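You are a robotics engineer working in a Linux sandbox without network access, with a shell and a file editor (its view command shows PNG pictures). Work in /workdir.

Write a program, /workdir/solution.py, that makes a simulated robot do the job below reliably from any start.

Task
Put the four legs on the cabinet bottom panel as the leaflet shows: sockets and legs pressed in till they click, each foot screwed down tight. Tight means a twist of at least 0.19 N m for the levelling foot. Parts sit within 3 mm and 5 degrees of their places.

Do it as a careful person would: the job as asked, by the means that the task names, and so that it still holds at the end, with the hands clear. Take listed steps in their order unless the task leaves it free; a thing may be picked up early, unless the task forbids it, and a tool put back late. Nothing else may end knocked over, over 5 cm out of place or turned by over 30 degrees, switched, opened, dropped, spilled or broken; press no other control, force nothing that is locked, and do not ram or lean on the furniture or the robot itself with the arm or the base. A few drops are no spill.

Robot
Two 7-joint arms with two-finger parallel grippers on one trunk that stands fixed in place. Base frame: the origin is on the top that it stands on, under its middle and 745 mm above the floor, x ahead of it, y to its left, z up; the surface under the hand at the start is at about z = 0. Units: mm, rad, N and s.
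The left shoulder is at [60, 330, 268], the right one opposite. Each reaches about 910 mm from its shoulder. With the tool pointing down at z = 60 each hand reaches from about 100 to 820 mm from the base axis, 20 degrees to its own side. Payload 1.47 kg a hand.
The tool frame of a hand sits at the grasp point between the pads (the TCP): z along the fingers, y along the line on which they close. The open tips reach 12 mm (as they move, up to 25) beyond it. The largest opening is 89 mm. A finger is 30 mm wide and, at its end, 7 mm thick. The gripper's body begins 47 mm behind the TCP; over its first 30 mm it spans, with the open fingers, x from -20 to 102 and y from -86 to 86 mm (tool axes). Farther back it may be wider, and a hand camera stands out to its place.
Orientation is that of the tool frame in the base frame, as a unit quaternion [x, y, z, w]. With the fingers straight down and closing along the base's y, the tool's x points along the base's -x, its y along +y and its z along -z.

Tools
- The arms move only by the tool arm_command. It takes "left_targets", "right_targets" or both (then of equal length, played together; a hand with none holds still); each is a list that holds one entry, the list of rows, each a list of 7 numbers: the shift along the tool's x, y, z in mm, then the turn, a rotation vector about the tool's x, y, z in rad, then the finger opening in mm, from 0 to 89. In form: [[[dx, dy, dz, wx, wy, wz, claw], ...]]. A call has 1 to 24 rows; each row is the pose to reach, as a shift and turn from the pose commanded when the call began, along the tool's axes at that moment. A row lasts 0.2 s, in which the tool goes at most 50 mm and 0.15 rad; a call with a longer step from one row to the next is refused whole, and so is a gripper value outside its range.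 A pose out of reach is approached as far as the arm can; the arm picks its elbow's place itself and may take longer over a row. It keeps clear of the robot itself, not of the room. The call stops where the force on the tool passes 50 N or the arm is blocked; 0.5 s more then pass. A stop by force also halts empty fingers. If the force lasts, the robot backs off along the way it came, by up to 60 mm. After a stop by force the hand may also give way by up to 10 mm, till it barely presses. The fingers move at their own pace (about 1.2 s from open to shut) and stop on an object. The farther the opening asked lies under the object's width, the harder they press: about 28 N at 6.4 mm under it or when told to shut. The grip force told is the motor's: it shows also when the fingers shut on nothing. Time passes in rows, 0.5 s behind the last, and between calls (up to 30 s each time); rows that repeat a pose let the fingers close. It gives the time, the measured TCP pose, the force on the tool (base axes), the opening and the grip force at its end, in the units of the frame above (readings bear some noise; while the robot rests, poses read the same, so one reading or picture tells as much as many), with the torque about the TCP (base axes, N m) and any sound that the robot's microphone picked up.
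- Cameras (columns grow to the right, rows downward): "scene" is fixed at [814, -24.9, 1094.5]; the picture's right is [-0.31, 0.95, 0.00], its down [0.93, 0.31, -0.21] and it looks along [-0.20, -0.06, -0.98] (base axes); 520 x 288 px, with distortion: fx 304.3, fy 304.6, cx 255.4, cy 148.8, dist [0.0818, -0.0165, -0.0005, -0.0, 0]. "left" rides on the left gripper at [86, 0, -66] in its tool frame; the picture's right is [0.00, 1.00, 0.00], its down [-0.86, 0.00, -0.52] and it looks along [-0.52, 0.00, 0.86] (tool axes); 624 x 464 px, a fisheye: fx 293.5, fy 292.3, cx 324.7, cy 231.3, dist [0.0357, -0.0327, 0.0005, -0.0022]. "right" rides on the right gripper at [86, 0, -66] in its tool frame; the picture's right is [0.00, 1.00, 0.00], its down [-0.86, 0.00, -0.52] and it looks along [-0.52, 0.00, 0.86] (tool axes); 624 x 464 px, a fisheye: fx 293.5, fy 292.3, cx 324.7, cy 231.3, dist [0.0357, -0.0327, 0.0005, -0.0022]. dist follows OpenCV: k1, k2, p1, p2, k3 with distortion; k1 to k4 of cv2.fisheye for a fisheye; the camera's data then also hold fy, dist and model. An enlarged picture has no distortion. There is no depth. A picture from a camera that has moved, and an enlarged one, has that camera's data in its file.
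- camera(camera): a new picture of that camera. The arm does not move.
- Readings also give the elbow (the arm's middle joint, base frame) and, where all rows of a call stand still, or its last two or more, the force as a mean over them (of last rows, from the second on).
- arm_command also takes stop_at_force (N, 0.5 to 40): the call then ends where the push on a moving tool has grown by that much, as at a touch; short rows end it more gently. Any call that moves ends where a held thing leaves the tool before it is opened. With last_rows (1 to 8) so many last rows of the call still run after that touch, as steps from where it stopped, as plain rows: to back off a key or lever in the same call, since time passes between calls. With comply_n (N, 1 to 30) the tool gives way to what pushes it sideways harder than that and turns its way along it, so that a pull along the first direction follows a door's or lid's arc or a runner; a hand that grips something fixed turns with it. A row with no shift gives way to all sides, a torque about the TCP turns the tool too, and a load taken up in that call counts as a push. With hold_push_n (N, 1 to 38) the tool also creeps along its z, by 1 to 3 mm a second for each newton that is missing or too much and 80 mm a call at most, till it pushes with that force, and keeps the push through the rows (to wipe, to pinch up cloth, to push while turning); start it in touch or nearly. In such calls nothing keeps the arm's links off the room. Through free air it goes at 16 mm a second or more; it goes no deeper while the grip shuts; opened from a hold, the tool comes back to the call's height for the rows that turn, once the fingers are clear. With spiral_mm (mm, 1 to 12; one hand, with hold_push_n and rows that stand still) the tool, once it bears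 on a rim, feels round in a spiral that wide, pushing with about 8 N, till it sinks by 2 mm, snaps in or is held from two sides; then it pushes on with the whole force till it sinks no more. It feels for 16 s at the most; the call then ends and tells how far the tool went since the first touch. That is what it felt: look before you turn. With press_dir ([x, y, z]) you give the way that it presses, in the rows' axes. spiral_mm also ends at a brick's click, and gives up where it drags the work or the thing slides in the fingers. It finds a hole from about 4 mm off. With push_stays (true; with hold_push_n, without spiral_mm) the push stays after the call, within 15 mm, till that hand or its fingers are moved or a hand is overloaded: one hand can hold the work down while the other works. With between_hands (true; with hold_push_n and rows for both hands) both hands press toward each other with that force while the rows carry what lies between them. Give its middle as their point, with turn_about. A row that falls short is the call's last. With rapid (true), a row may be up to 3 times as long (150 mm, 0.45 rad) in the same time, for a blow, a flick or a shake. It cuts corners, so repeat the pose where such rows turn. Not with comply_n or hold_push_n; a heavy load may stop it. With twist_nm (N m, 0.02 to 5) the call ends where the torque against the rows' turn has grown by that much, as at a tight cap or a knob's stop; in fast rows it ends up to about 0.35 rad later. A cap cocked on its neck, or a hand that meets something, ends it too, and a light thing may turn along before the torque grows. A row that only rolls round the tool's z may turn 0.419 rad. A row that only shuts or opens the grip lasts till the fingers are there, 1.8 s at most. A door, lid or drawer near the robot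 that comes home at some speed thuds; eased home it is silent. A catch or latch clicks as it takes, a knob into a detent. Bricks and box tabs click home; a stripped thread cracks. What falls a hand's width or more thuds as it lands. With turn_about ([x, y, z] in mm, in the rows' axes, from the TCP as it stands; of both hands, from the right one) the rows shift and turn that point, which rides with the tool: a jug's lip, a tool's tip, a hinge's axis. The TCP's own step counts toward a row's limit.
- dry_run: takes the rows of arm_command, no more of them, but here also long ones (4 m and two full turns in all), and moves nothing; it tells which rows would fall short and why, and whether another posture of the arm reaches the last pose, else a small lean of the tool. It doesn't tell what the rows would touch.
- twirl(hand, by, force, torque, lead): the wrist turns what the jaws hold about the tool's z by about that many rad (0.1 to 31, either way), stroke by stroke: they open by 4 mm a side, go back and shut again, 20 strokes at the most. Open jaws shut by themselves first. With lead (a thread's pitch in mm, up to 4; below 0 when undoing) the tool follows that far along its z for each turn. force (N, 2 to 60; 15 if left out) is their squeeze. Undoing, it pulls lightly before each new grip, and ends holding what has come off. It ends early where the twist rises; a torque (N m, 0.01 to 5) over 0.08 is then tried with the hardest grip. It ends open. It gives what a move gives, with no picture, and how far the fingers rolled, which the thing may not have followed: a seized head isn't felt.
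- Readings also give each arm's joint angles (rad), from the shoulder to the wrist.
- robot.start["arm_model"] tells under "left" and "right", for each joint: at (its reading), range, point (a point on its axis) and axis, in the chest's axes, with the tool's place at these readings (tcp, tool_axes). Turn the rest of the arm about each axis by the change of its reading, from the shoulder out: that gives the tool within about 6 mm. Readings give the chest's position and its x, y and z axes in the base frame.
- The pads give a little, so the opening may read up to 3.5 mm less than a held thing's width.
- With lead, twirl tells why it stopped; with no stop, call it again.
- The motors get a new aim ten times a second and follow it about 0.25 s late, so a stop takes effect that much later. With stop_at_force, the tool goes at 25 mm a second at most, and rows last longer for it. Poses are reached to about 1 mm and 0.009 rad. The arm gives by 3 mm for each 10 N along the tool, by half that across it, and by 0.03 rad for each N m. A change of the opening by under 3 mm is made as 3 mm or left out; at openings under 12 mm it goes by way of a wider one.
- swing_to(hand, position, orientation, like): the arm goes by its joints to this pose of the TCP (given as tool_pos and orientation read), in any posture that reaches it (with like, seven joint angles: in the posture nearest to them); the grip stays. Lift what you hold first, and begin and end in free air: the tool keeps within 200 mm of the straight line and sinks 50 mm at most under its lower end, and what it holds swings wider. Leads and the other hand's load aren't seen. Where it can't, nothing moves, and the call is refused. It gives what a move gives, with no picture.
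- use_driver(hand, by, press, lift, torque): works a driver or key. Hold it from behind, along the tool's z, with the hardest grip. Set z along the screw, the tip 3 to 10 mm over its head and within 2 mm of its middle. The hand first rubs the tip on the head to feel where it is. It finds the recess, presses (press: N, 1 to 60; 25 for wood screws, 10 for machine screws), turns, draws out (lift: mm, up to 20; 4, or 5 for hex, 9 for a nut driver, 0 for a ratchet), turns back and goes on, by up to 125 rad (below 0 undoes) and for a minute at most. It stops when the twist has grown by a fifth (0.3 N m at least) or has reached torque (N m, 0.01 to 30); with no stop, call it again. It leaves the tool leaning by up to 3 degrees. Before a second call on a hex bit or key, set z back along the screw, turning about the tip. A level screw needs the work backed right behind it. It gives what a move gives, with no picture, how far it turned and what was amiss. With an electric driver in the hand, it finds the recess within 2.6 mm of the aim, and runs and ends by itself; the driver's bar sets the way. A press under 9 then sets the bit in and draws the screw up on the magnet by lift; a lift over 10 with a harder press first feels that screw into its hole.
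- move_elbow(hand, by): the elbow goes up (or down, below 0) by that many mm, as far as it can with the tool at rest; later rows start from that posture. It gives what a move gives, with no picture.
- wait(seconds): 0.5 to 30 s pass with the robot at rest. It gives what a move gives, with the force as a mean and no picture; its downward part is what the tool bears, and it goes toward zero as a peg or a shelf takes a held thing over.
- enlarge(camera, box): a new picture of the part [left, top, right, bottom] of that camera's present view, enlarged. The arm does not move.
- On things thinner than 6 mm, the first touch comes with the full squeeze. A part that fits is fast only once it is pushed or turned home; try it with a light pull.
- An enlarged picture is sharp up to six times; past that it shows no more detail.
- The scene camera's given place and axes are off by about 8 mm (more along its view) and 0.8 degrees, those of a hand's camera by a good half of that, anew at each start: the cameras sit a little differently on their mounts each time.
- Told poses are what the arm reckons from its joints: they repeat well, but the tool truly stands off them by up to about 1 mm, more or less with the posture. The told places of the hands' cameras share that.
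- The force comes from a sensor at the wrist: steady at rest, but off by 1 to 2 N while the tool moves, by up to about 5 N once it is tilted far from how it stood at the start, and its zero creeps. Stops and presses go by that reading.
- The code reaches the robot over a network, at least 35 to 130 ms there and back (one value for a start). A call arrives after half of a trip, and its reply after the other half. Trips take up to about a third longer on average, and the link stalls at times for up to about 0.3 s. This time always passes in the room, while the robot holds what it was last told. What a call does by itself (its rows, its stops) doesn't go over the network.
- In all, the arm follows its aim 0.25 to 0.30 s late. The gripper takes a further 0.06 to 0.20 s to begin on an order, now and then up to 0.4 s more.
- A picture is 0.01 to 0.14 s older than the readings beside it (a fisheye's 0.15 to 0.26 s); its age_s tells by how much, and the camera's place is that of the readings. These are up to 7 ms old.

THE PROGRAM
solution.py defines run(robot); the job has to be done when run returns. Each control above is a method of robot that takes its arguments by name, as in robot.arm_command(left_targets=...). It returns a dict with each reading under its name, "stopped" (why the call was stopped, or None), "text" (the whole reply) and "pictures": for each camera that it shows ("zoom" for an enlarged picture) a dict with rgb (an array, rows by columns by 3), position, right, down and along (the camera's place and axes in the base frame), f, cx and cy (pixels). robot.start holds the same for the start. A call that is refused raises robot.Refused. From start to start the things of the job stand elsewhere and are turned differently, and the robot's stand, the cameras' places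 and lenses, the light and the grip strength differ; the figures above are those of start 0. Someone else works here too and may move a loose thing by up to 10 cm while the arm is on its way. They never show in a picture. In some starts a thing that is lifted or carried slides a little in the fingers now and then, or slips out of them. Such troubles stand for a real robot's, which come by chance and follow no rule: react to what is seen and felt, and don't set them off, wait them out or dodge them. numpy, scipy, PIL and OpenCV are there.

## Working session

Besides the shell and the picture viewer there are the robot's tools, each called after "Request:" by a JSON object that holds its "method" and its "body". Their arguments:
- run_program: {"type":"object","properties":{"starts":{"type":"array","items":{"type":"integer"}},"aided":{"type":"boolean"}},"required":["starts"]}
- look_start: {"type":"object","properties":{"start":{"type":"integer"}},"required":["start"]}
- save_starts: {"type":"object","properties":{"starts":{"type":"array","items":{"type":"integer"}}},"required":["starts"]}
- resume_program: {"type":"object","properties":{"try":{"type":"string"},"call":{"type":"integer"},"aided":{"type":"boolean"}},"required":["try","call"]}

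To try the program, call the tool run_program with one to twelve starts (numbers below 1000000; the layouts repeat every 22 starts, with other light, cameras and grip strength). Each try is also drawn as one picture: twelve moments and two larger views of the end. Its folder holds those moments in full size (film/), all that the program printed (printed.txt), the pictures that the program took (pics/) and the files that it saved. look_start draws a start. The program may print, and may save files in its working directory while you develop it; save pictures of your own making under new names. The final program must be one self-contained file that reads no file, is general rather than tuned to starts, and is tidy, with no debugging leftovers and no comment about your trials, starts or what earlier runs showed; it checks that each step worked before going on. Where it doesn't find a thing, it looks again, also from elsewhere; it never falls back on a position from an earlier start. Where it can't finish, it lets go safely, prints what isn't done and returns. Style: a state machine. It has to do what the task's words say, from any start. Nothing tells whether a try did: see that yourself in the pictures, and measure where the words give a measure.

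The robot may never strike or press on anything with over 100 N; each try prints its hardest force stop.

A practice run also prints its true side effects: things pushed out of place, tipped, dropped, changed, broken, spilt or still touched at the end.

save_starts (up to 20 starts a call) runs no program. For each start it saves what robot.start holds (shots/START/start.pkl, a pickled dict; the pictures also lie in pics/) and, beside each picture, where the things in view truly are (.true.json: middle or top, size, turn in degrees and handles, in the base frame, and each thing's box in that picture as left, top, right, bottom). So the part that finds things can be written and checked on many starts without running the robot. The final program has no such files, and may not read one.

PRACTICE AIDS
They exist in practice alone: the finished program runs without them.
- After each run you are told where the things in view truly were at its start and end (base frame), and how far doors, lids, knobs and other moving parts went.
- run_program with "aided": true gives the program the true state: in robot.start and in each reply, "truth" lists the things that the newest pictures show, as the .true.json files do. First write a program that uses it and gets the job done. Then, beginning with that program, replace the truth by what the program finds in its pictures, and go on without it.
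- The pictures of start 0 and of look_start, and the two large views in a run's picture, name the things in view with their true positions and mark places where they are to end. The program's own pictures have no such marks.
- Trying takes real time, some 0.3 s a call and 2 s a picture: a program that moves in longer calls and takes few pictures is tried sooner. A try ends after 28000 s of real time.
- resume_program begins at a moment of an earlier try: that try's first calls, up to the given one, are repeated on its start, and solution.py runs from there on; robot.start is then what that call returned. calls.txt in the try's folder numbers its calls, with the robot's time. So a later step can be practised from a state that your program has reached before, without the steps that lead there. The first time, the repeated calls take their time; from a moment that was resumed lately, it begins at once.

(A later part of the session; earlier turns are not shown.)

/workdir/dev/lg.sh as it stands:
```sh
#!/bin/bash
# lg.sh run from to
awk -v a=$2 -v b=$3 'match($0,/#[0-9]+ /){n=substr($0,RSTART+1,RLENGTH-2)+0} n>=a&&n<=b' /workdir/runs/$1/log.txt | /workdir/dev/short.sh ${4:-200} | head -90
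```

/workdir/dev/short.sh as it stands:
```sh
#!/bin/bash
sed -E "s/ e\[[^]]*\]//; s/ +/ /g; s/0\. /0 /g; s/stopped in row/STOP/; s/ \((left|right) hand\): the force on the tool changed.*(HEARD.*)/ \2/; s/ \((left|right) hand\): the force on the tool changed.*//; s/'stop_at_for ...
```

Request:
{"method": "run_program", "body": {"starts": [313,314,305,316], "aided": true}}

```text
start 313: the program ran to its end; ended at 1007 s after 702 calls; force stops 0; side effects: none; picture: runs/086_start313/film.png
truly, at the start (base frame, mm): leg socket middle [580.0, -471.0, 31.0], turned 90.0 degrees; cabinet leg middle [390.0, -471.0, 59.0], turned 90.0 degrees; levelling foot middle [485.0, -471.0, 27.0], turned 90.0 degrees; leg socket middle [580.0, -379.0, 31.0], turned 90.0 degrees; cabinet leg middle [390.0, -379.0, 59.0], turned 90.0 degrees; levelling foot middle [485.0, -379.0, 27.0], turned 90.0 degrees; leg socket middle [556.0, 238.0, 31.0], turned 87.0 degrees; cabinet leg middle [366.0, 248.0, 59.0], turned 87.0 degrees; levelling foot middle [461.0, 243.0, 27.0], turned 87.0 degrees; leg socket middle [560.0, 330.0, 31.0], turned 87.0 degrees; cabinet leg middle [371.0, 340.0, 59.0], turned 87.0 degrees; levelling foot middle [465.0, 335.0, 27.0], turned 87.0 degrees; leg holder middle [463.0, 289.0, 11.0], turned 87.0 degrees; cabinet bottom panel middle [485.0, -75.0, 9.0], turned 90.0 degrees; leg holder middle [485.0, -425.0, 11.0], turned 90.0 degrees; cabinet base leaflet middle [189.0, -37.0, 133.0], turned 91.0 degrees
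truly, at the end (base frame, mm): leg socket middle [405.0, -244.0, 27.0], turned 90.0 degrees; cabinet leg middle [405.0, -244.0, 79.0], turned 46.0 degrees; levelling foot middle [405.0, -244.0, 129.0], turned 56.0 degrees; leg socket middle [565.0, -245.0, 27.0], turned 90.0 degrees; cabinet leg middle [565.0, -245.0, 79.0], turned 73.0 degrees; levelling foot middle [565.0, -245.0, 129.0], turned 85.0 degrees; leg socket middle [566.0, 95.0, 27.0], turned 90.0 degrees; cabinet leg middle [566.0, 95.0, 79.0], turned 86.0 degrees; levelling foot middle [566.0, 95.0, 129.0], turned 96.0 degrees; leg socket middle [406.0, 95.0, 27.0], turned 90.0 degrees; cabinet leg middle [406.0, 96.0, 79.0], turned 87.0 degrees; levelling foot middle [406.0, 96.0, 129.0], turned 97.0 degrees; leg holder middle [485.0, -425.0, 11.0], turned 90.0 degrees; leg holder middle [463.0, 289.0, 11.0], turned 87.0 degrees
truly, parts that move: vice handle turns from 0 (shut) to 4900 (open) degrees: 0 at the start, 0 to 0 on the way, 0 at the end
heard pop screw the far left foot # 304
forced the far left foot pop
At the far left foot: its leg has come out of the socket's catch
heard pop screw the near left foot # 422
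forced the near left foot pop
At the near left foot: its leg has come out of the socket's catch
heard pop screw the far right foot # 533
forced the far right foot pop
At the far right foot: its leg has come out of the socket's catch
heard pop screw the far right foot # 561
heard pop screw the near right foot # 645
forced the near right foot pop
At the near right foot: its leg has come out of the socket's catch
calls 702 looks 106

start 314: the program ran to its end; ended at 996 s after 715 calls; force stops 0; side effects: none; picture: runs/086_start314/film.png
truly, at the start (base frame, mm): leg socket middle [589.0, -478.0, 31.0], turned 96.0 degrees; cabinet leg middle [400.0, -496.0, 59.0], turned 96.0 degrees; levelling foot middle [494.0, -487.0, 27.0], turned 96.0 degrees; leg socket middle [580.0, -386.0, 31.0], turned 96.0 degrees; cabinet leg middle [391.0, -405.0, 59.0], turned 96.0 degrees; levelling foot middle [485.0, -396.0, 27.0], turned 96.0 degrees; leg socket middle [577.0, 233.0, 31.0], turned 87.0 degrees; cabinet leg middle [387.0, 244.0, 59.0], turned 87.0 degrees; levelling foot middle [482.0, 238.0, 27.0], turned 87.0 degrees; leg socket middle [582.0, 325.0, 31.0], turned 87.0 degrees; cabinet leg middle [392.0, 336.0, 59.0], turned 87.0 degrees; levelling foot middle [487.0, 330.0, 27.0], turned 87.0 degrees; cabinet bottom panel middle [485.0, -75.0, 9.0], turned 90.0 degrees; leg holder middle [485.0, 284.0, 11.0], turned 87.0 degrees; cabinet base leaflet middle [193.0, -24.0, 133.0], turned 81.0 degrees; leg holder middle [490.0, -441.0, 11.0], turned 96.0 degrees
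truly, at the end (base frame, mm): leg socket middle [404.0, -245.0, 27.0], turned 90.0 degrees; cabinet leg middle [404.0, -245.0, 79.0], turned 88.0 degrees; levelling foot middle [404.0, -245.0, 129.0], turned 98.0 degrees; leg socket middle [564.0, -246.0, 27.0], turned 90.0 degrees; cabinet leg middle [564.0, -246.0, 79.0], turned 88.0 degrees; levelling foot middle [564.0, -246.0, 129.0], turned 99.0 degrees; leg socket middle [565.0, 94.0, 27.0], turned 90.0 degrees; cabinet leg middle [565.0, 94.0, 79.0], turned 87.0 degrees; levelling foot middle [565.0, 94.0, 129.0], turned 97.0 degrees; leg socket middle [405.0, 94.0, 27.0], turned 90.0 degrees; cabinet leg middle [405.0, 95.0, 79.0], turned 88.0 degrees; levelling foot middle [405.0, 95.0, 129.0], turned 97.0 degrees; leg holder middle [485.0, 284.0, 11.0], turned 87.0 degrees; leg holder middle [490.0, -441.0, 11.0], turned 96.0 degrees
truly, parts that move: vice handle turns from 0 (shut) to 4900 (open) degrees: 0 at the start, 0 to 0 on the way, 0 at the end
heard pop screw the far left foot # 321
forced the far left foot pop
At the far left foot: its leg has come out of the socket's catch
heard pop screw the near left foot # 433
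forced the near left foot pop
At the near left foot: its leg has come out of the socket's catch
heard pop screw the far right foot # 552
forced the far right foot pop
At the far right foot: its leg has come out of the socket's catch
heard pop screw the near right foot # 669
forced the near right foot pop
At the near right foot: its leg has come out of the socket's catch
calls 715 looks 110

start 305: the program ran to its end; ended at 1014 s after 730 calls; force stops 0; side effects: none; picture: runs/086_start305/film.png
truly, at the start (base frame, mm): leg socket middle [578.0, -537.0, 31.0], turned 88.0 degrees; cabinet leg middle [388.0, -530.0, 59.0], turned 88.0 degrees; levelling foot middle [483.0, -534.0, 27.0], turned 88.0 degrees; leg socket middle [581.0, -445.0, 31.0], turned 88.0 degrees; cabinet leg middle [392.0, -438.0, 59.0], turned 88.0 degrees; levelling foot middle [486.0, -442.0, 27.0], turned 88.0 degrees; leg socket middle [560.0, 189.0, 31.0], turned 91.0 degrees; cabinet leg middle [370.0, 185.0, 59.0], turned 91.0 degrees; levelling foot middle [465.0, 187.0, 27.0], turned 91.0 degrees; leg socket middle [558.0, 281.0, 31.0], turned 91.0 degrees; cabinet leg middle [368.0, 277.0, 59.0], turned 91.0 degrees; levelling foot middle [463.0, 279.0, 27.0], turned 91.0 degrees; cabinet bottom panel middle [485.0, -125.0, 9.0], turned 90.0 degrees; cabinet base leaflet middle [191.0, -52.0, 133.0], turned 87.0 degrees; leg holder middle [464.0, 233.0, 11.0], turned 91.0 degrees; leg holder middle [485.0, -488.0, 11.0], turned 88.0 degrees
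truly, at the end (base frame, mm): leg socket middle [405.0, -295.0, 27.0], turned 90.0 degrees; cabinet leg middle [405.0, -295.0, 79.0], turned 87.0 degrees; levelling foot middle [405.0, -295.0, 129.0], turned 95.0 degrees; leg socket middle [565.0, -296.0, 27.0], turned 90.0 degrees; cabinet leg middle [565.0, -295.0, 79.0], turned 87.0 degrees; levelling foot middle [565.0, -295.0, 129.0], turned 96.0 degrees; leg socket middle [565.0, 44.0, 27.0], turned 90.0 degrees; cabinet leg middle [565.0, 45.0, 79.0], turned 87.0 degrees; levelling foot middle [565.0, 45.0, 129.0], turned 98.0 degrees; leg socket middle [405.0, 44.0, 27.0], turned 90.0 degrees; cabinet leg middle [406.0, 44.0, 79.0], turned 85.0 degrees; levelling foot middle [406.0, 44.0, 129.0], turned 93.0 degrees; leg holder middle [464.0, 233.0, 11.0], turned 91.0 degrees; leg holder middle [485.0, -488.0, 11.0], turned 88.0 degrees
truly, parts that move: vice handle turns from 0 (shut) to 4900 (open) degrees: 0 at the start, 0 to 0 on the way, 0 at the end
heard pop screw the far left foot # 312
forced the far left foot pop
At the far left foot: its leg has come out of the socket's catch
heard pop screw the near left foot # 440
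forced the near left foot pop
At the near left foot: its leg has come out of the socket's catch
heard pop tighten the near left foot # 480
heard pop screw the far right foot # 564
forced the far right foot pop
At the far right foot: its leg has come out of the socket's catch
heard pop screw the near right foot # 678
forced the near right foot pop
At the near right foot: its leg has come out of the socket's catch
calls 730 looks 111

start 316: the program ran to its end; ended at 1035 s after 727 calls; force stops 0; side effects: none; picture: runs/086_start316/film.png
truly, at the start (base frame, mm): leg socket middle [582.0, -595.0, 31.0], turned 84.0 degrees; cabinet leg middle [393.0, -575.0, 59.0], turned 84.0 degrees; levelling foot middle [487.0, -585.0, 27.0], turned 84.0 degrees; leg socket middle [591.0, -504.0, 31.0], turned 84.0 degrees; cabinet leg middle [403.0, -484.0, 59.0], turned 84.0 degrees; levelling foot middle [497.0, -494.0, 27.0], turned 84.0 degrees; leg socket middle [578.0, 134.0, 31.0], turned 86.0 degrees; cabinet leg middle [388.0, 148.0, 59.0], turned 86.0 degrees; levelling foot middle [483.0, 141.0, 27.0], turned 86.0 degrees; leg socket middle [584.0, 226.0, 31.0], turned 86.0 degrees; cabinet leg middle [395.0, 239.0, 59.0], turned 86.0 degrees; levelling foot middle [489.0, 233.0, 27.0], turned 86.0 degrees; leg holder middle [492.0, -540.0, 11.0], turned 84.0 degrees; leg holder middle [486.0, 187.0, 11.0], turned 86.0 degrees; cabinet bottom panel middle [485.0, -175.0, 9.0], turned 90.0 degrees; cabinet base leaflet middle [196.0, -52.0, 133.0], turned 89.0 degrees
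truly, at the end (base frame, mm): leg socket middle [405.0, -346.0, 27.0], turned 90.0 degrees; cabinet leg middle [405.0, -345.0, 79.0], turned 87.0 degrees; levelling foot middle [405.0, -345.0, 129.0], turned 97.0 degrees; leg socket middle [565.0, -345.0, 27.0], turned 90.0 degrees; cabinet leg middle [565.0, -345.0, 79.0], turned 87.0 degrees; levelling foot middle [565.0, -345.0, 129.0], turned 97.0 degrees; leg socket middle [565.0, -6.0, 27.0], turned 90.0 degrees; cabinet leg middle [565.0, -5.0, 79.0], turned 88.0 degrees; levelling foot middle [565.0, -5.0, 129.0], turned 99.0 degrees; leg socket middle [405.0, -6.0, 27.0], turned 90.0 degrees; cabinet leg middle [405.0, -5.0, 79.0], turned 86.0 degrees; levelling foot middle [405.0, -5.0, 129.0], turned 96.0 degrees; leg holder middle [492.0, -540.0, 11.0], turned 84.0 degrees; leg holder middle [486.0, 187.0, 11.0], turned 86.0 degrees; cabinet base leaflet middle [205.0, -55.0, 133.0], turned 89.0 degrees
held moved the far left leg # 168 [-4.43 -0.53 -2.92] [0.   2.38 0.  ] 0.61
held moved the far left leg # 170 [2.99 0.45 1.84] [0. 0. 0.] 0.56
held moved the far left leg # 172 [-4.12  0.17 -1.  ] [ 0.   -6.17  0.  ] 0.55
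heard pop screw the far left foot # 318
forced the far left foot pop
At the far left foot: its leg has come out of the socket's catch
heard pop screw the near left foot # 429
forced the near left foot pop
At the near left foot: its leg has come out of the socket's catch
heard pop screw the far right foot # 551
forced the far right foot pop
At the far right foot: its leg has come out of the socket's catch
heard pop screw the near right foot # 665
forced the near right foot pop
At the near right foot: its leg has come out of the socket's catch
  in reseat_leg # 685
At the near right foot: stopped in row 4 (right hand): the arm was blocked (upper arm on something outside); the commanded pose is now the measured one
  in verify # 690
At the near right foot: stopped in row 2 (right hand): the arm was blocked (upper arm on something outside); the commanded pose is now the measured one
calls 727 looks 106
```

```bash
cd /workdir; awk -v a=668 -v b=700 'match($0,/#[0-9]+ /){n=substr($0,RSTART+1,RLENGTH-2)+0} n>=a&&n<=b' runs/086_start316/log.txt | sed -E "s/ +/ /g; s/0\. /0 /g; s/T\[[^]]*\]//" | cut -c1-210; grep -h " way " runs/086_*/log.txt
```

```text
 #668 956.7 r n2 [ -0 -0.19 -31.95 0 0 0 75.3 ] -> [404.0, -347.2, 182.9] tilt[2 6] F[1.0, 0.2, 0.2]  g74.9 j7 0.04 e[0.09 -0.38 -0.13] 
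VERIFY the near right foot
 #669 957.7 r n2 [ 0.05 -0.17 -27.35 0 0 0 75.3 ] -> [404.3, -347.4, 209.5] tilt[0 6] F[1.1, 0.1, 0.2]  g74.9 j7 0.04 e[0.09 -0.41 -0.13] 
 #670 958.5 r n1 [ 0 0 0 0 0 -0.05 75.3 ] -> [404.3, -347.5, 209.6] tilt[0 6] F[1.0, 0.1, 0.2]  g74.9 j7 -0.01 e[0.09 -0.41 -0.14] 
RESEAT_LEG the near right foot
 #671 959.6 r n2 [ 0 -0.27 -45.4 0 0 0 71. ] -> [403.9, -347.1, 255.3] tilt[2 6] F[0.8, 0.2, 0.4]  g70.7 j7 -0.00 e[0.09 -0.45 -0.13] 
 way [0] of 5 [ 403.95 -352.1 99.98] yaw 90 lean 60
 #673 961.2 r n4 [ 0 0 0 0 0 -1.57 71. ] -> [404.7, -347.0, 255.0] tilt[-3 0] F[0.9, 0.1, 0.4]  g70.7 j7 -1.46 e[0.37 -0.47 -0.36] 
 #674 963.8 r n10 [-44.14 -0.63 0 0 1.05 0 71. ] -> [404.2, -391.0, 255.6] tilt[ -2 868] F[0.7, 0.3, 0.4]  g70.7 j7 -2.35 e[1.02 -0.15 -1.67] 
 #675 965.8 r n7 [-115.72 0.08 66.03 0 0 0 71. ] -> [403.5, -390.6, 121.6] tilt[ -2 868] F[0.7, 0.1, 0.4]  g70.7 j7 -2.35 e[1.43 -0.54 -2.05] 
 #676 969.6 r n16 [ 0.32 0.53 44.15 0 0 0 71. ] {'stop_at_force': 5} -> [404.7, -352.3, 100.2] tilt[ -3 868] F[0.8, 0.1, 0.5]  g70.7 j7 -2.36 e[1.48 -0.56 -2.04] 
 #677 971.4 r n2 [0 0 0 0 0 0 0.] -> [404.7, -352.4, 100.2] tilt[ -1 868] F[0.8, 0.0, 0.8]  g34.7 j7 -2.36 e[1.48 -0.56 -2.04] 
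 #678 974.0 r n10 [0 0 0 0 0 0 0.] {'hold_push_n': 23, 'comply_n': 1.5, 'press_dir': [-0.8677950292532268, 0.0019335352269701511, 0.49691855333134494]} -> [405.2, -352.3, 99.0] tilt[ -5 869] F[1.4, 1.7, 23.7]  
 #679 976.0 r n2 [ 0 0 0 0 0 0 71.] -> [405.2, -352.2, 99.0] tilt[ -5 869] F[0.8, 0.2, 0.5]  g70.4 j7 -2.36 e[1.49 -0.58 -2.04] 
 #680 977.4 r n2 [ 0 0 0 0 0 0 86.4] -> [405.2, -352.2, 99.0] tilt[ -5 869] F[0.7, 0.0, 0.5]  g86.4 j7 -2.36 e[1.49 -0.58 -2.04] 
 #681 978.8 r n4 [ -0 0 -45. 0 0 0 86.4] -> [403.8, -391.5, 114.3] tilt[ -2 869] F[0.7, 0.4, 0.3]  g86.4 j7 -2.35 e[1.45 -0.56 -2.07] 
 #682 979.6 r n1 [ 39.1 -0.26 -22.27 0 0 0 86.4 ] -> [402.7, -391.3, 159.1] tilt[ 0 867] F[0.7, 0.2, 0.0]  g86.4 j7 -2.34 e[1.34 -0.44 -1.95] 
 #683 981.8 r n4 [ 83.13 -0.51 -47.82 0 0 0 86.4 ] -> [403.8, -391.5, 255.6] tilt[ -3 870] F[0.9, 0.3, 0.2]  g86.4 j7 -2.35 e[1.04 -0.15 -1.68] 
 #684 984.4 r n10 [ 0 0 0 -0.01 -1.06 0 86.4 ] -> [403.3, -391.7, 255.5] tilt[-3 -8] F[1.0, 0.3, 0.4]  g86.4 j7 -2.51 e[1.52 1.09 -2.16] 
 #685 986.7 r n4 [ 0 0 0 0 0 1.57 86.4 ] -> [403.6, -389.5, 256.6] tilt[-1 8] F[1.1, 0.2, 0.4]  g86.4 j7 -1.38 e[1.38 1.26 -2.17] stopped in row 4 (right hand): the arm was blocked (upper arm on something outsi
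SETBACK stopped in row 4 (right hand): the arm was blocked (upper arm on something outside); the commanded pose is now the measured one
RECOVER the near right foot
 #686 987.7 r n2 [ 0 0 0 0 0 0 86.4] -> [403.6, -389.6, 256.7] tilt[1 8] F[1.1, 0.4, 0.5]  g86.4 j7 -1.38 e[1.38 1.26 -2.17] 
 #687 988.7 r n2 [ 0 0 0 0 0 0 89.] -> [403.6, -389.6, 256.7] tilt[1 8] F[1.0, 0.4, 0.3]  g86.4 j7 -1.38 e[1.38 1.26 -2.17] 
 #688 989.5 r n1 [ 0 0 0 0 0 0.32 89. ] -> [403.4, -388.6, 256.7] tilt[ 4 12] F[1.1, 0.4, 0.3]  g86.4 j7 -1.09 e[1.35 1.31 -2.18] 
 #689 990.9 r n2 [ 0 0 0 0 0 0 76.] -> [403.3, -388.9, 256.9] tilt[ 4 16] F[1.1, 0.5, 0.2]  g75.5 j7 -1.09 e[1.35 1.30 -2.18] 
VERIFY the near right foot
 #690 992.6 r n3 [ 0.78 -43.22 32.35 -0.02 0 0.01 76. ] -> [403.2, -383.3, 252.9] tilt[16 28] F[1.1, 0.4, 0.3]  g75.5 j7 -1.04 e[1.40 1.26 -2.18] stopped in row 2 (right hand): the arm was blocked (upper arm on
SETBACK stopped in row 2 (right hand): the arm was blocked (upper arm on something outside); the commanded pose is now the measured one
RECOVER the near right foot
 #691 993.6 r n2 [ 0 0 0 0 0 0 76.] -> [403.1, -383.3, 253.0] tilt[16 28] F[1.1, 0.4, 0.2]  g75.5 j7 -1.04 e[1.40 1.26 -2.18] 
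 #692 995.0 r n2 [ 0 0 0 0 0 0 89.] -> [403.2, -383.3, 253.0] tilt[16 28] F[1.2, 0.3, 0.3]  g88.3 j7 -1.04 e[1.40 1.26 -2.18] 
 #693 996.4 r n2 [ 0 0 0 0 0 0 76.] -> [403.2, -383.3, 252.9] tilt[16 28] F[1.1, 0.4, 0.3]  g75.5 j7 -1.04 e[1.40 1.26 -2.18] 
VERIFY the near right foot
 #694 997.6 r n3 [ -0.08 -37.35 28.71 -0.03 -0.02 -0.01 76. ] -> [403.9, -344.9, 225.3] tilt[-4 0] F[1.2, 0.4, 0.3]  g75.5 j7 -0.96 e[1.51 1.35 -2.13] 
 #695 look 99 right [('leg socket', [405.0, -346.0, 27.0], 90.0, 0), ('cabinet leg', [405.0, -345.0, 79.0], 87.0, 0), ('levelling foot', [405.0, -345.0, 129.0], 103.0, 0)]
 locate ['FOOT'] [ 404.08 -345.24 149.95] [0.02 0 0 ] moved [ 0.13 -0.08 -0.3 ] share 0.59
SCREW the near right foot
 #696 999.3 r n4 [ 0 0 0 0 0 -1.39 38. ] -> [403.9, -344.9, 225.0] tilt[4 1] F[1.2, 0.4, 0.2]  g37.6 j7 -2.21 e[1.69 1.10 -2.12] 
 #697 1001.0 r n2 [-0.37 0.1 36. 0 0 0 38. ] -> [404.2, -344.7, 189.0] tilt[4 1] F[1.1, 0.3, 0.3]  g37.6 j7 -2.22 e[1.70 1.11 -2.04] 
 #698 1005.1 r n18 [-0.03 -0.07 17.5 0 0 0 38. ] {'stop_at_force': 1.5} -> [404.4, -344.7, 174.9] tilt[4 1] F[1.1, 0.3, 0.9]  g37.6 j7 -2.23 e[1.70 1.11 -2.00] stopped in row 17 (right hand): the force on the t
 #699 1006.5 r n4 [ 0 0 0 0 0 1.42 38. ] {'hold_push_n': np.float64(2.9)} -> [404.8, -344.5, 174.8] tilt[-2 0] F[0.5, 0.9, 3.0]  g37.6 j7 -0.89 e[1.58 1.32 -2.00] 
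 #700 1007.5 r n2 [-0.01 0 -7. 0 0 0 38. ] -> [404.2, -344.8, 179.8] tilt[-2 0] F[1.2, 0.4, 0.3]  g37.6 j7 -0.91 e[1.58 1.33 -2.02] 
TIGHTEN the near right foot
     way [0] of 9 [561.53  50.47  99.98] yaw -60 lean 60
     way [0] of 4 [408.19  50.47  99.98] yaw -120 lean 60
     way [0] of 10 [ 560.45 -302.88   99.98] yaw 60 lean 60
     way [0] of 5 [ 404.48 -303.85   99.98] yaw 90 lean 60
     way [0] of 10 [561.   100.6   99.98] yaw -60 lean 60
     way [0] of 5 [404.68 101.59  99.98] yaw -90 lean 60
     way [0] of 7 [ 561.49 -249.32   99.98] yaw 45 lean 60
     way [0] of 3 [ 406.54 -236.83   99.98] yaw -90 lean 60
     way [0] of 9 [561.36 101.23  99.98] yaw -60 lean 60
     way [0] of 4 [409.64 100.8   99.98] yaw -120 lean 60
     way [0] of 10 [ 560.72 -251.65   99.98] yaw 60 lean 60
     way [0] of 5 [ 404.14 -252.15   99.98] yaw 90 lean 60
     way [0] of 10 [561.7    1.21  99.98] yaw -60 lean 60
     way [0] of 5 [405.31   1.83  99.98] yaw -90 lean 60
     way [0] of 10 [ 561.   -351.39   99.98] yaw 60 lean 60
     way [0] of 5 [ 403.95 -352.1    99.98] yaw 90 lean 60
```

```bash
cd /workdir; dev/lg.sh 086_start316 160 200 170
```

```text
 #160 200.5 l n12 [-0.26 0.19 44.6 0 0 0 76. ] {saf: 6} -> [387.8, 147.2, 99.7] tilt[6 4] F[-0.2, -0.5, -0.2] T[0.08, -0.04, 0.0] g76.0 j7 0.44 
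 #161 look 37 left [('leg', [388.0, 148.0, 59.0], 86.0, 0)]
 locate ['LEG'] [387.71 147.61 110.52] [-3.74 0 0 ] moved [-0.12 -0.08 -0.48] share 0.81
 #162 202.4 l n2 [0 0 0 0 0 0 0.] -> [387.7, 147.2, 99.7] tilt[6 4] F[-0.3, -0.4, 0.1] T[0.05, -0.05, 0.0] g34.7 j7 0.44 
 #163 203.6 l n3 [ 0.18 -0.13 -30 0 0 0 0 ] -> [388.2, 147.0, 130.8] tilt[6 2] F[-0.2, -0.2, -0.5] T[0.03, -0.04, -0.01] g34.7 j7 0.43 
AIM the far left leg
 #164 204.8 l n3 [ 0.65 -0.24 -109.2 0 0 0 0 ] -> [387.9, 147.7, 239.3] tilt[6 4] F[-0.1, -0.1, -0.6] T[0.02, -0.02, -0.01] g34.7 j7 0.42 
 #165 206.9 l n7 [186.45 140.15 -0.19 0 -0.01 -0.07 0 ] -> [564.6, -4.9, 240.0] tilt[0 4] F[-0.3, -0.2, -0.7] T[0.03, -0.06, -0.01] g34.7 j7 0.63 
 #166 look 38 left [('leg', [565.0, -4.0, 199.0], 90.0, 1)]
 held moved [ 0.45 -0.58 0.5 ] [0 0 0.] share 0.57
 locate ['SOCKET'] [564.98 -4.86 46. ] [0.21 0 0 ] moved [ 0.29 -0.41 0 ] share 0.75
ALIGN the far left leg
 #167 209.0 l n4 [-0.16 0.26 93.8 0 0.01 0 0 ] -> [564.7, -5.0, 146.2] tilt[6 6] F[-0.1, -0.2, -0.7] T[0.04, -0.02, 0.0] g34.7 j7 0.64 
 #168 look 39 left [('leg', [565.0, -5.0, 105.0], 90.0, 0)]
 locate ['FLANGE_FRONT'] [564.28 -5.32 46. ] [0.21 0 0 ] moved [-0.69 -0.46 0 ] share 1.00
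 held moved [-4.43 -0.53 -2.92] [0 2.38 0 ] share 0.61
ALIGN the far left leg
 #169 210.6 l n2 [ 4.56 -0.79 -3.05 0 0.04 0 0 ] -> [569.4, -4.1, 149.9] tilt[46 6] F[-0.4, -0.6, -0.5] T[0.09, -0.07, 0.0] g34.7 j7 0.66 
 #170 look 40 left [('leg', [572.0, -4.0, 109.0], 90.0, 2)]
 locate ['FLANGE_FRONT'] [565.21 -5.09 46. ] [0.21 0 0 ] moved [ 0.23 -0.23 0 ] share 1.00
 held moved [2.99 0.45 1.84] [0 0 0.] share 0.56
ALIGN the far left leg
 #171 212.2 l n2 [-3.26 0.61 2.31 0 0 0 0 ] -> [566.0, -4.4, 147.2] tilt[46 4] F[-0.3, 0.2, -0.8] T[-0.02, -0.05, -0.01] g34.7 j7 0.66 
 #172 look 41 left [('leg', [568.0, -4.0, 106.0], 90.0, 2)]
 locate ['FLANGE_FRONT'] [564.46 -5.41 46. ] [0.21 0 0 ] moved [-0.52 -0.55 0 ] share 1.00
 held moved [-4.12 0.17 -1. ] [ 0 -6.17 0 ] share 0.55
ALIGN the far left leg
 #173 213.8 l n2 [ 3.34 0.46 -0.57 0 -0.11 0 0 ] -> [569.8, -4.9, 147.7] tilt[-58 4] F[-0.4, 0.2, -0.4] T[-0.03, -0.07, -0.01] g34.7 j7 0.62 
 #174 look 42 left [('leg', [567.0, -5.0, 107.0], 90.0, 4)]
 locate ['FLANGE_FRONT'] [564.89 -4.72 46. ] [0.21 0 0 ] moved [-0.09 0.14 0 ] share 1.00
 held moved [-0.19 0.23 -0.2 ] [0 0 0.] share 0.63
PRESS_LEG the far left leg
 #175 217.8 l n15 [ 1.65 0.12 28.52 0 0 0 0 ] {saf: 4} -> [569.2, -5.8, 122.0] tilt[-54 2] F[-1.0, -0.1, 0.4] T[-0.06, -0.1, -0.01] g34.7 j7 0.62 STOP 15
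 #176 220.4 l n10 [0 0 0 0 0 0 0.] {push: 23} -> [570.0, -5.9, 120.7] tilt[-52 4] F[-8.0, 4.6, 23.5] T[0.28, 0.31, -0.02] g34.7 j7 0.62 
 #177 222.4 l n7 [0 0 0 0 0 0 0.] {push: 32, 'comply_n': 1.5} -> [565.3, -5.2, 119.3] tilt[-16 -8] F[-0.5, 0.1, 28.7] T[0.15, 0.14, -0.04] g34.7 j7 0.63 HEARD snap
 #178 224.7 l n2 [ 0 0 0 0 0 0 54.7] -> [565.3, -5.2, 119.3] tilt[-18 -8] F[0.1, 0.1, -0.1] T[-0.01, 0.01, 0.0] g54.7 j7 0.63 
VERIFY the far left leg
 #179 225.5 l n1 [ -0.81 0.36 -44.99 0 0 0 54.7 ] -> [558.4, -0.1, 139.3] tilt[-40 2] F[-0.6, 0.1, -0.9] T[-0.01, -0.07, 0.0] g54.7 j7 0.62 
 #180 226.7 l n3 [ -2.07 -0.1 -51.66 0 0 0 54.7 ] -> [558.3, -0.6, 192.9] tilt[-38 0] F[-0.1, 0.0, -0.4] T[0.0, -0.02, -0.01] g54.7 j7 0.62 
 #181 227.7 l n2 [ 6.17 4.27 -13.34 0 0.04 0 54.7 ] -> [565.7, -5.6, 205.6] tilt[-4 2] F[-0.1, -0.2, -0.2] T[0.03, -0.02, 0.0] g54.7 j7 0.63 
 #182 look 43 left [('leg', [565.0, -5.0, 79.0], 90.0, 0)]
 locate ['LEG'] [563.46 -5.3 129.29] [0.21 0 0 ] moved [-1.52 -0.44 -1.71] share 0.68
PLAN the far left leg
FIND the near left leg
 #183 229.0 l n3 [ -0.38 -0.19 -94.4 0 0 0 54.7 ] -> [565.0, -5.3, 299.1] tilt[-4 2] F[-0.5, -0.1, -1.0] T[0.03, -0.07, -0.01] g54.7 j7 0.63 
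 #184 230.8 l n6 [ -79.64 -180.31 -0.22 0 0 0 54.7 ] -> [484.9, 175.1, 300.0] tilt[-2 2] F[0.0, -0.6, -0.4] T[0.1, -0.01, -0.01] g54.7 j7 0.35 
 #185 232.6 l n5 [-89.81 -64.77 100.31 0 0 0.07 76. ] -> [395.0, 239.6, 199.8] tilt[0 2] F[-0.6, -0.2, -0.1] T[0.03, -0.1, -0.01] g76.0 j7 0.20 
 #186 233.6 l n2 [-0.38 -0.06 13.8 0 0 0 76. ] -> [394.4, 239.8, 186.2] tilt[0 2] F[-0.4, -0.6, -0.1] T[0.1, -0.07, 0.0] g76.0 j7 0.20 
 #187 look 44 left [('leg', [395.0, 239.0, 59.0], 86.0, 0)]
 locate ['LEG'] [394.52 239.36 111. ] [-3.74 0 0 ] moved [-0.11 -0.35 0 ] share 0.73
GRIP the near left leg
 #188 234.9 l n3 [ 0.15 0.51 41.2 0 0 0 76. ] -> [394.3, 239.6, 145.2] tilt[0 2] F[-0.3, -0.1, -0.4] T[0.02, -0.04, -0.01] g76.0 j7 0.20 
 #189 237.9 l n12 [ 0 0.09 45.2 0 0 0 76. ] {saf: 6} -> [394.8, 239.2, 100.2] tilt[0 2] F[-0.2, 0.0, -0.5] T[0.0, -0.04, 0.0] g76.0 j7 0.20 
 #190 look 45 left [('leg', [395.0, 239.0, 59.0], 86.0, 0)]
 locate ['LEG'] [394.96 239. 111.28] [-3.74 0 0 ] moved [ 0.44 -0.36 0.28] share 0.86
 #191 239.8 l n2 [0 0 0 0 0 0 0.] -> [394.7, 239.4, 99.9] tilt[0 2] F[-0.2, -0.2, -0.2] T[0.01, -0.03, 0.0] g34.7 j7 0.20 
 #192 241.0 l n3 [ -0 -0.06 -30 0 0 0 0 ] -> [394.3, 239.5, 129.9] tilt[0 2] F[-0.9, -0.7, -0.4] T[0.11, -0.12, -0.01] g34.7 j7 0.20 
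AIM the near left leg
 #193 242.2 l n3 [ -0.01 -0.22 -110.1 0 0 0 0 ] -> [394.1, 239.7, 239.5] tilt[0 2] F[-0.7, -0.3, -0.8] T[0.05, -0.11, -0.01] g34.7 j7 0.19 
 #194 244.4 l n8 [ 27.03 243.89 -0.99 0 0 -0.07 0 ] -> [405.7, -6.6, 240.3] tilt[-2 2] F[-0.4, -0.2, -0.7] T[0.03, -0.07, 0.0] g34.7 j7 0.79 
 #195 look 46 left [('leg', [406.0, -6.0, 199.0], 90.0, 0)]
 held moved [-0.09 0.25 0.26] [0 0 0.] share 0.65
 locate ['SOCKET'] [405.11 -4.56 46. ] [0.21 0 0 ] moved [0.13 0.89 0 ] share 0.67
ALIGN the near left leg
 #196 246.0 l n4 [-0.13 -1.66 93.66 0 0 0 0 ] -> [405.7, -3.3, 146.5] tilt[-2 4] F[-0.4, -0.3, -0.2] T[0.05, -0.06, 0.0] g34.7 j7 0.82 
 #197 247.4 l n4 [-0.32 1.45 -0.15 0 0 0 0 ] -> [405.2, -5.8, 147.4] tilt[-2 2] F[-0.6, 0.2, -0.2] T[-0.02, -0.1, -0.01] g34.7 j7 0.82 
 #198 248.8 l n4 [ 0.18 -1.04 0.76 0 0 0 0 ] -> [405.5, -4.3, 145.8] tilt[0 2] F[-0.5, 0.2, -0.1] T[-0.03, -0.08, -0.01] g34.7 j7 0.82 
 #199 look 47 left [('leg', [405.0, -4.0, 105.0], 90.0, 0)]
 locate ['FLANGE_FRONT'] [404.7 -5.54 46. ] [0.21 0 0 ] moved [-0.41 -0.99 0 ] share 1.00
 held moved [-0.39 -0.29 -0.47] [0 0 0.] share 0.66
PRESS_LEG the near left leg
 #200 252.5 l n14 [-0 0.06 27.69 0 0 0 0 ] {saf: 4} -> [405.2, -5.3, 121.4] tilt[-2 0] F[-0.9, -0.7, 0.3] T[-0.07, -0.06, 0.0] g34.7 j7 0.83 STOP 14
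```

```bash
cd /workdir; grep -H "held moved" runs/07[6-9]*/printed.txt runs/08*/printed.txt | cut -c6-150; sed -n '/^def refit_held/,/^def /p' src/30_vision.py; ls runs/086_start316/pics | sed -n 70,90p | tr '\n' ' '; cat dev/vt.py | head -40
```

```text
080_start312/printed.txt:held moved the near right foot # 485 [-0.64 -0.14  1.16] [ 0.   -3.76  0.  ] 0.63
080_start312/printed.txt:held moved the near right foot # 487 [ 0.53  1.07 -1.36] [0.   3.78 0.  ] 0.69
080_start317/printed.txt:held moved the near right leg # 229 [-0.15 -1.32 -7.79] [0. 0. 0.] 0.75
086_start316/printed.txt:held moved the far left leg # 168 [-4.43 -0.53 -2.92] [0.   2.38 0.  ] 0.61
086_start316/printed.txt:held moved the far left leg # 170 [2.99 0.45 1.84] [0. 0. 0.] 0.56
086_start316/printed.txt:held moved the far left leg # 172 [-4.12  0.17 -1.  ] [ 0.   -6.17  0.  ] 0.55
def refit_held(view, shape, pose, free):
    """Where a held thing is now: it may have slid along the pads, or tipped between them."""
    free, reaches = (*free, Z), (3, 2, 1.5, 1.5)
    best = fit_turned(view, shape, pose, (*free, PITCH), reaches)
    if best.share < 0.62:
        for pitch in np.radians([0, -5, 5, -10, 10, -16, 16, -22, 22]):
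            tipped = pose + pitch * np.eye(6)[PITCH]
            start = search(view, shape, tipped, 8, 2.0, np.arange(-12.0, 5.0, 2.0))
            best = max(best, fit([view], shape, start, (*free, PITCH), reaches), key=lambda match: match.share)
    if abs(best.pose[PITCH] - pose[PITCH]) < 0.02:
        return fit([view], shape, np.r_[best.pose[:PITCH], pose[PITCH:]], free)
    return best


TABLE_X, TABLE_Y, MAP_STEP = (170.0, 830.0), (-800.0, 700.0), 3.0


def table_grid(z):
158_right.png 162_right.json 162_right.png 169_right.json 169_right.png 171_right.json 171_right.png 181_right.json 181_right.png 187_left.json 187_left.png 190_left.json 190_left.png 196_left.json 196_left.png 198_left.json 198_left.png 200_left.json 200_left.png 202_left.json 202_left.png import sys,glob,json,pickle,time; sys.path.insert(0,'/workdir/dev')
from util import load
exec(''.join(open(f).read() for f in sorted(glob.glob('/workdir/src/[123]*.py'))))
np.set_printoptions(precision=2,suppress=True,linewidth=200)
def truth(f):
    t=json.load(open(f[:-4]+'.true.json'))
    return t if isinstance(t,list) else t.get('things',t)
def draw(view,items,box=None,k=1):
    im=view.rgb.astype(np.uint8)[:,:,::-1].copy()
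    im=cv2.resize(im,None,fx=k,fy=k,interpolation=cv2.INTER_CUBIC)
    for shape,pose in items:
        rows,pts,nr,_=view.outline(shape,pose)
        for u in view.project(pts): cv2.circle(im,tuple(np.round(((u+.5)*k-.5)*16).astype(int)),12,(0,0,255),-1,cv2.LINE_AA,4)
    return im
def crop(view,shape,pose,size=360,gam=.7):
    rows,pts,nr,_=view.outline(shape,pose)
    if len(pts)==0: return np.zeros((size,size,3),np.uint8)
    u=view.project(pts); c=(u.min(0)+u.max(0))/2; w=np.ptp(u,axis=0).max()*.5+10; k=size/2/w
    M=np.array([[k,0,size/2-k*c[0]],[0,k,size/2-k*c[1]]])
    im=cv2.warpAffine((255*(view.rgb/255)**gam).astype(np.uint8)[:,:,::-1],M,(size,size),flags=cv2.INTER_CUBIC)
    for p in u: cv2.circle(im,tuple(np.round((M@[*p,1])*16).astype(int)),14,(0,0,255),-1,cv2.LINE_AA,4)
    return im
def sheet(ims,cols,out='/tmp/m.png'):
    while len(ims)%cols: ims.append(np.zeros_like(ims[0]))
    cv2.imwrite(out,np.vstack([np.hstack(ims[i:i+cols]) for i in range(0,len(ims),cols)]))
import os
def views(run):
    M=pickle.load(open(f'/workdir/runs/{run}/views.pkl','rb'))
    fs=sorted([f for f in glob.glob(f'/workdir/runs/{run}/pics/*.png') if not os.path.basename(f).startswith('000') and 'scene' not in f and 'zoom' not in f],key=lambda f:int(os.path.basename(f).split('_')[0]))
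    fs=fs[len(fs)-len(M):] if len(fs)>len(M)+1 else fs
    for m,f in zip(M,fs): m['file']=f; m['run']=run
    return M
def view_of(m):
    p=dict(m['pic']); p['rgb']=cv2.imread(m['file'])[:,:,::-1]
    return View(p,m['mount'],m['gap'])
```

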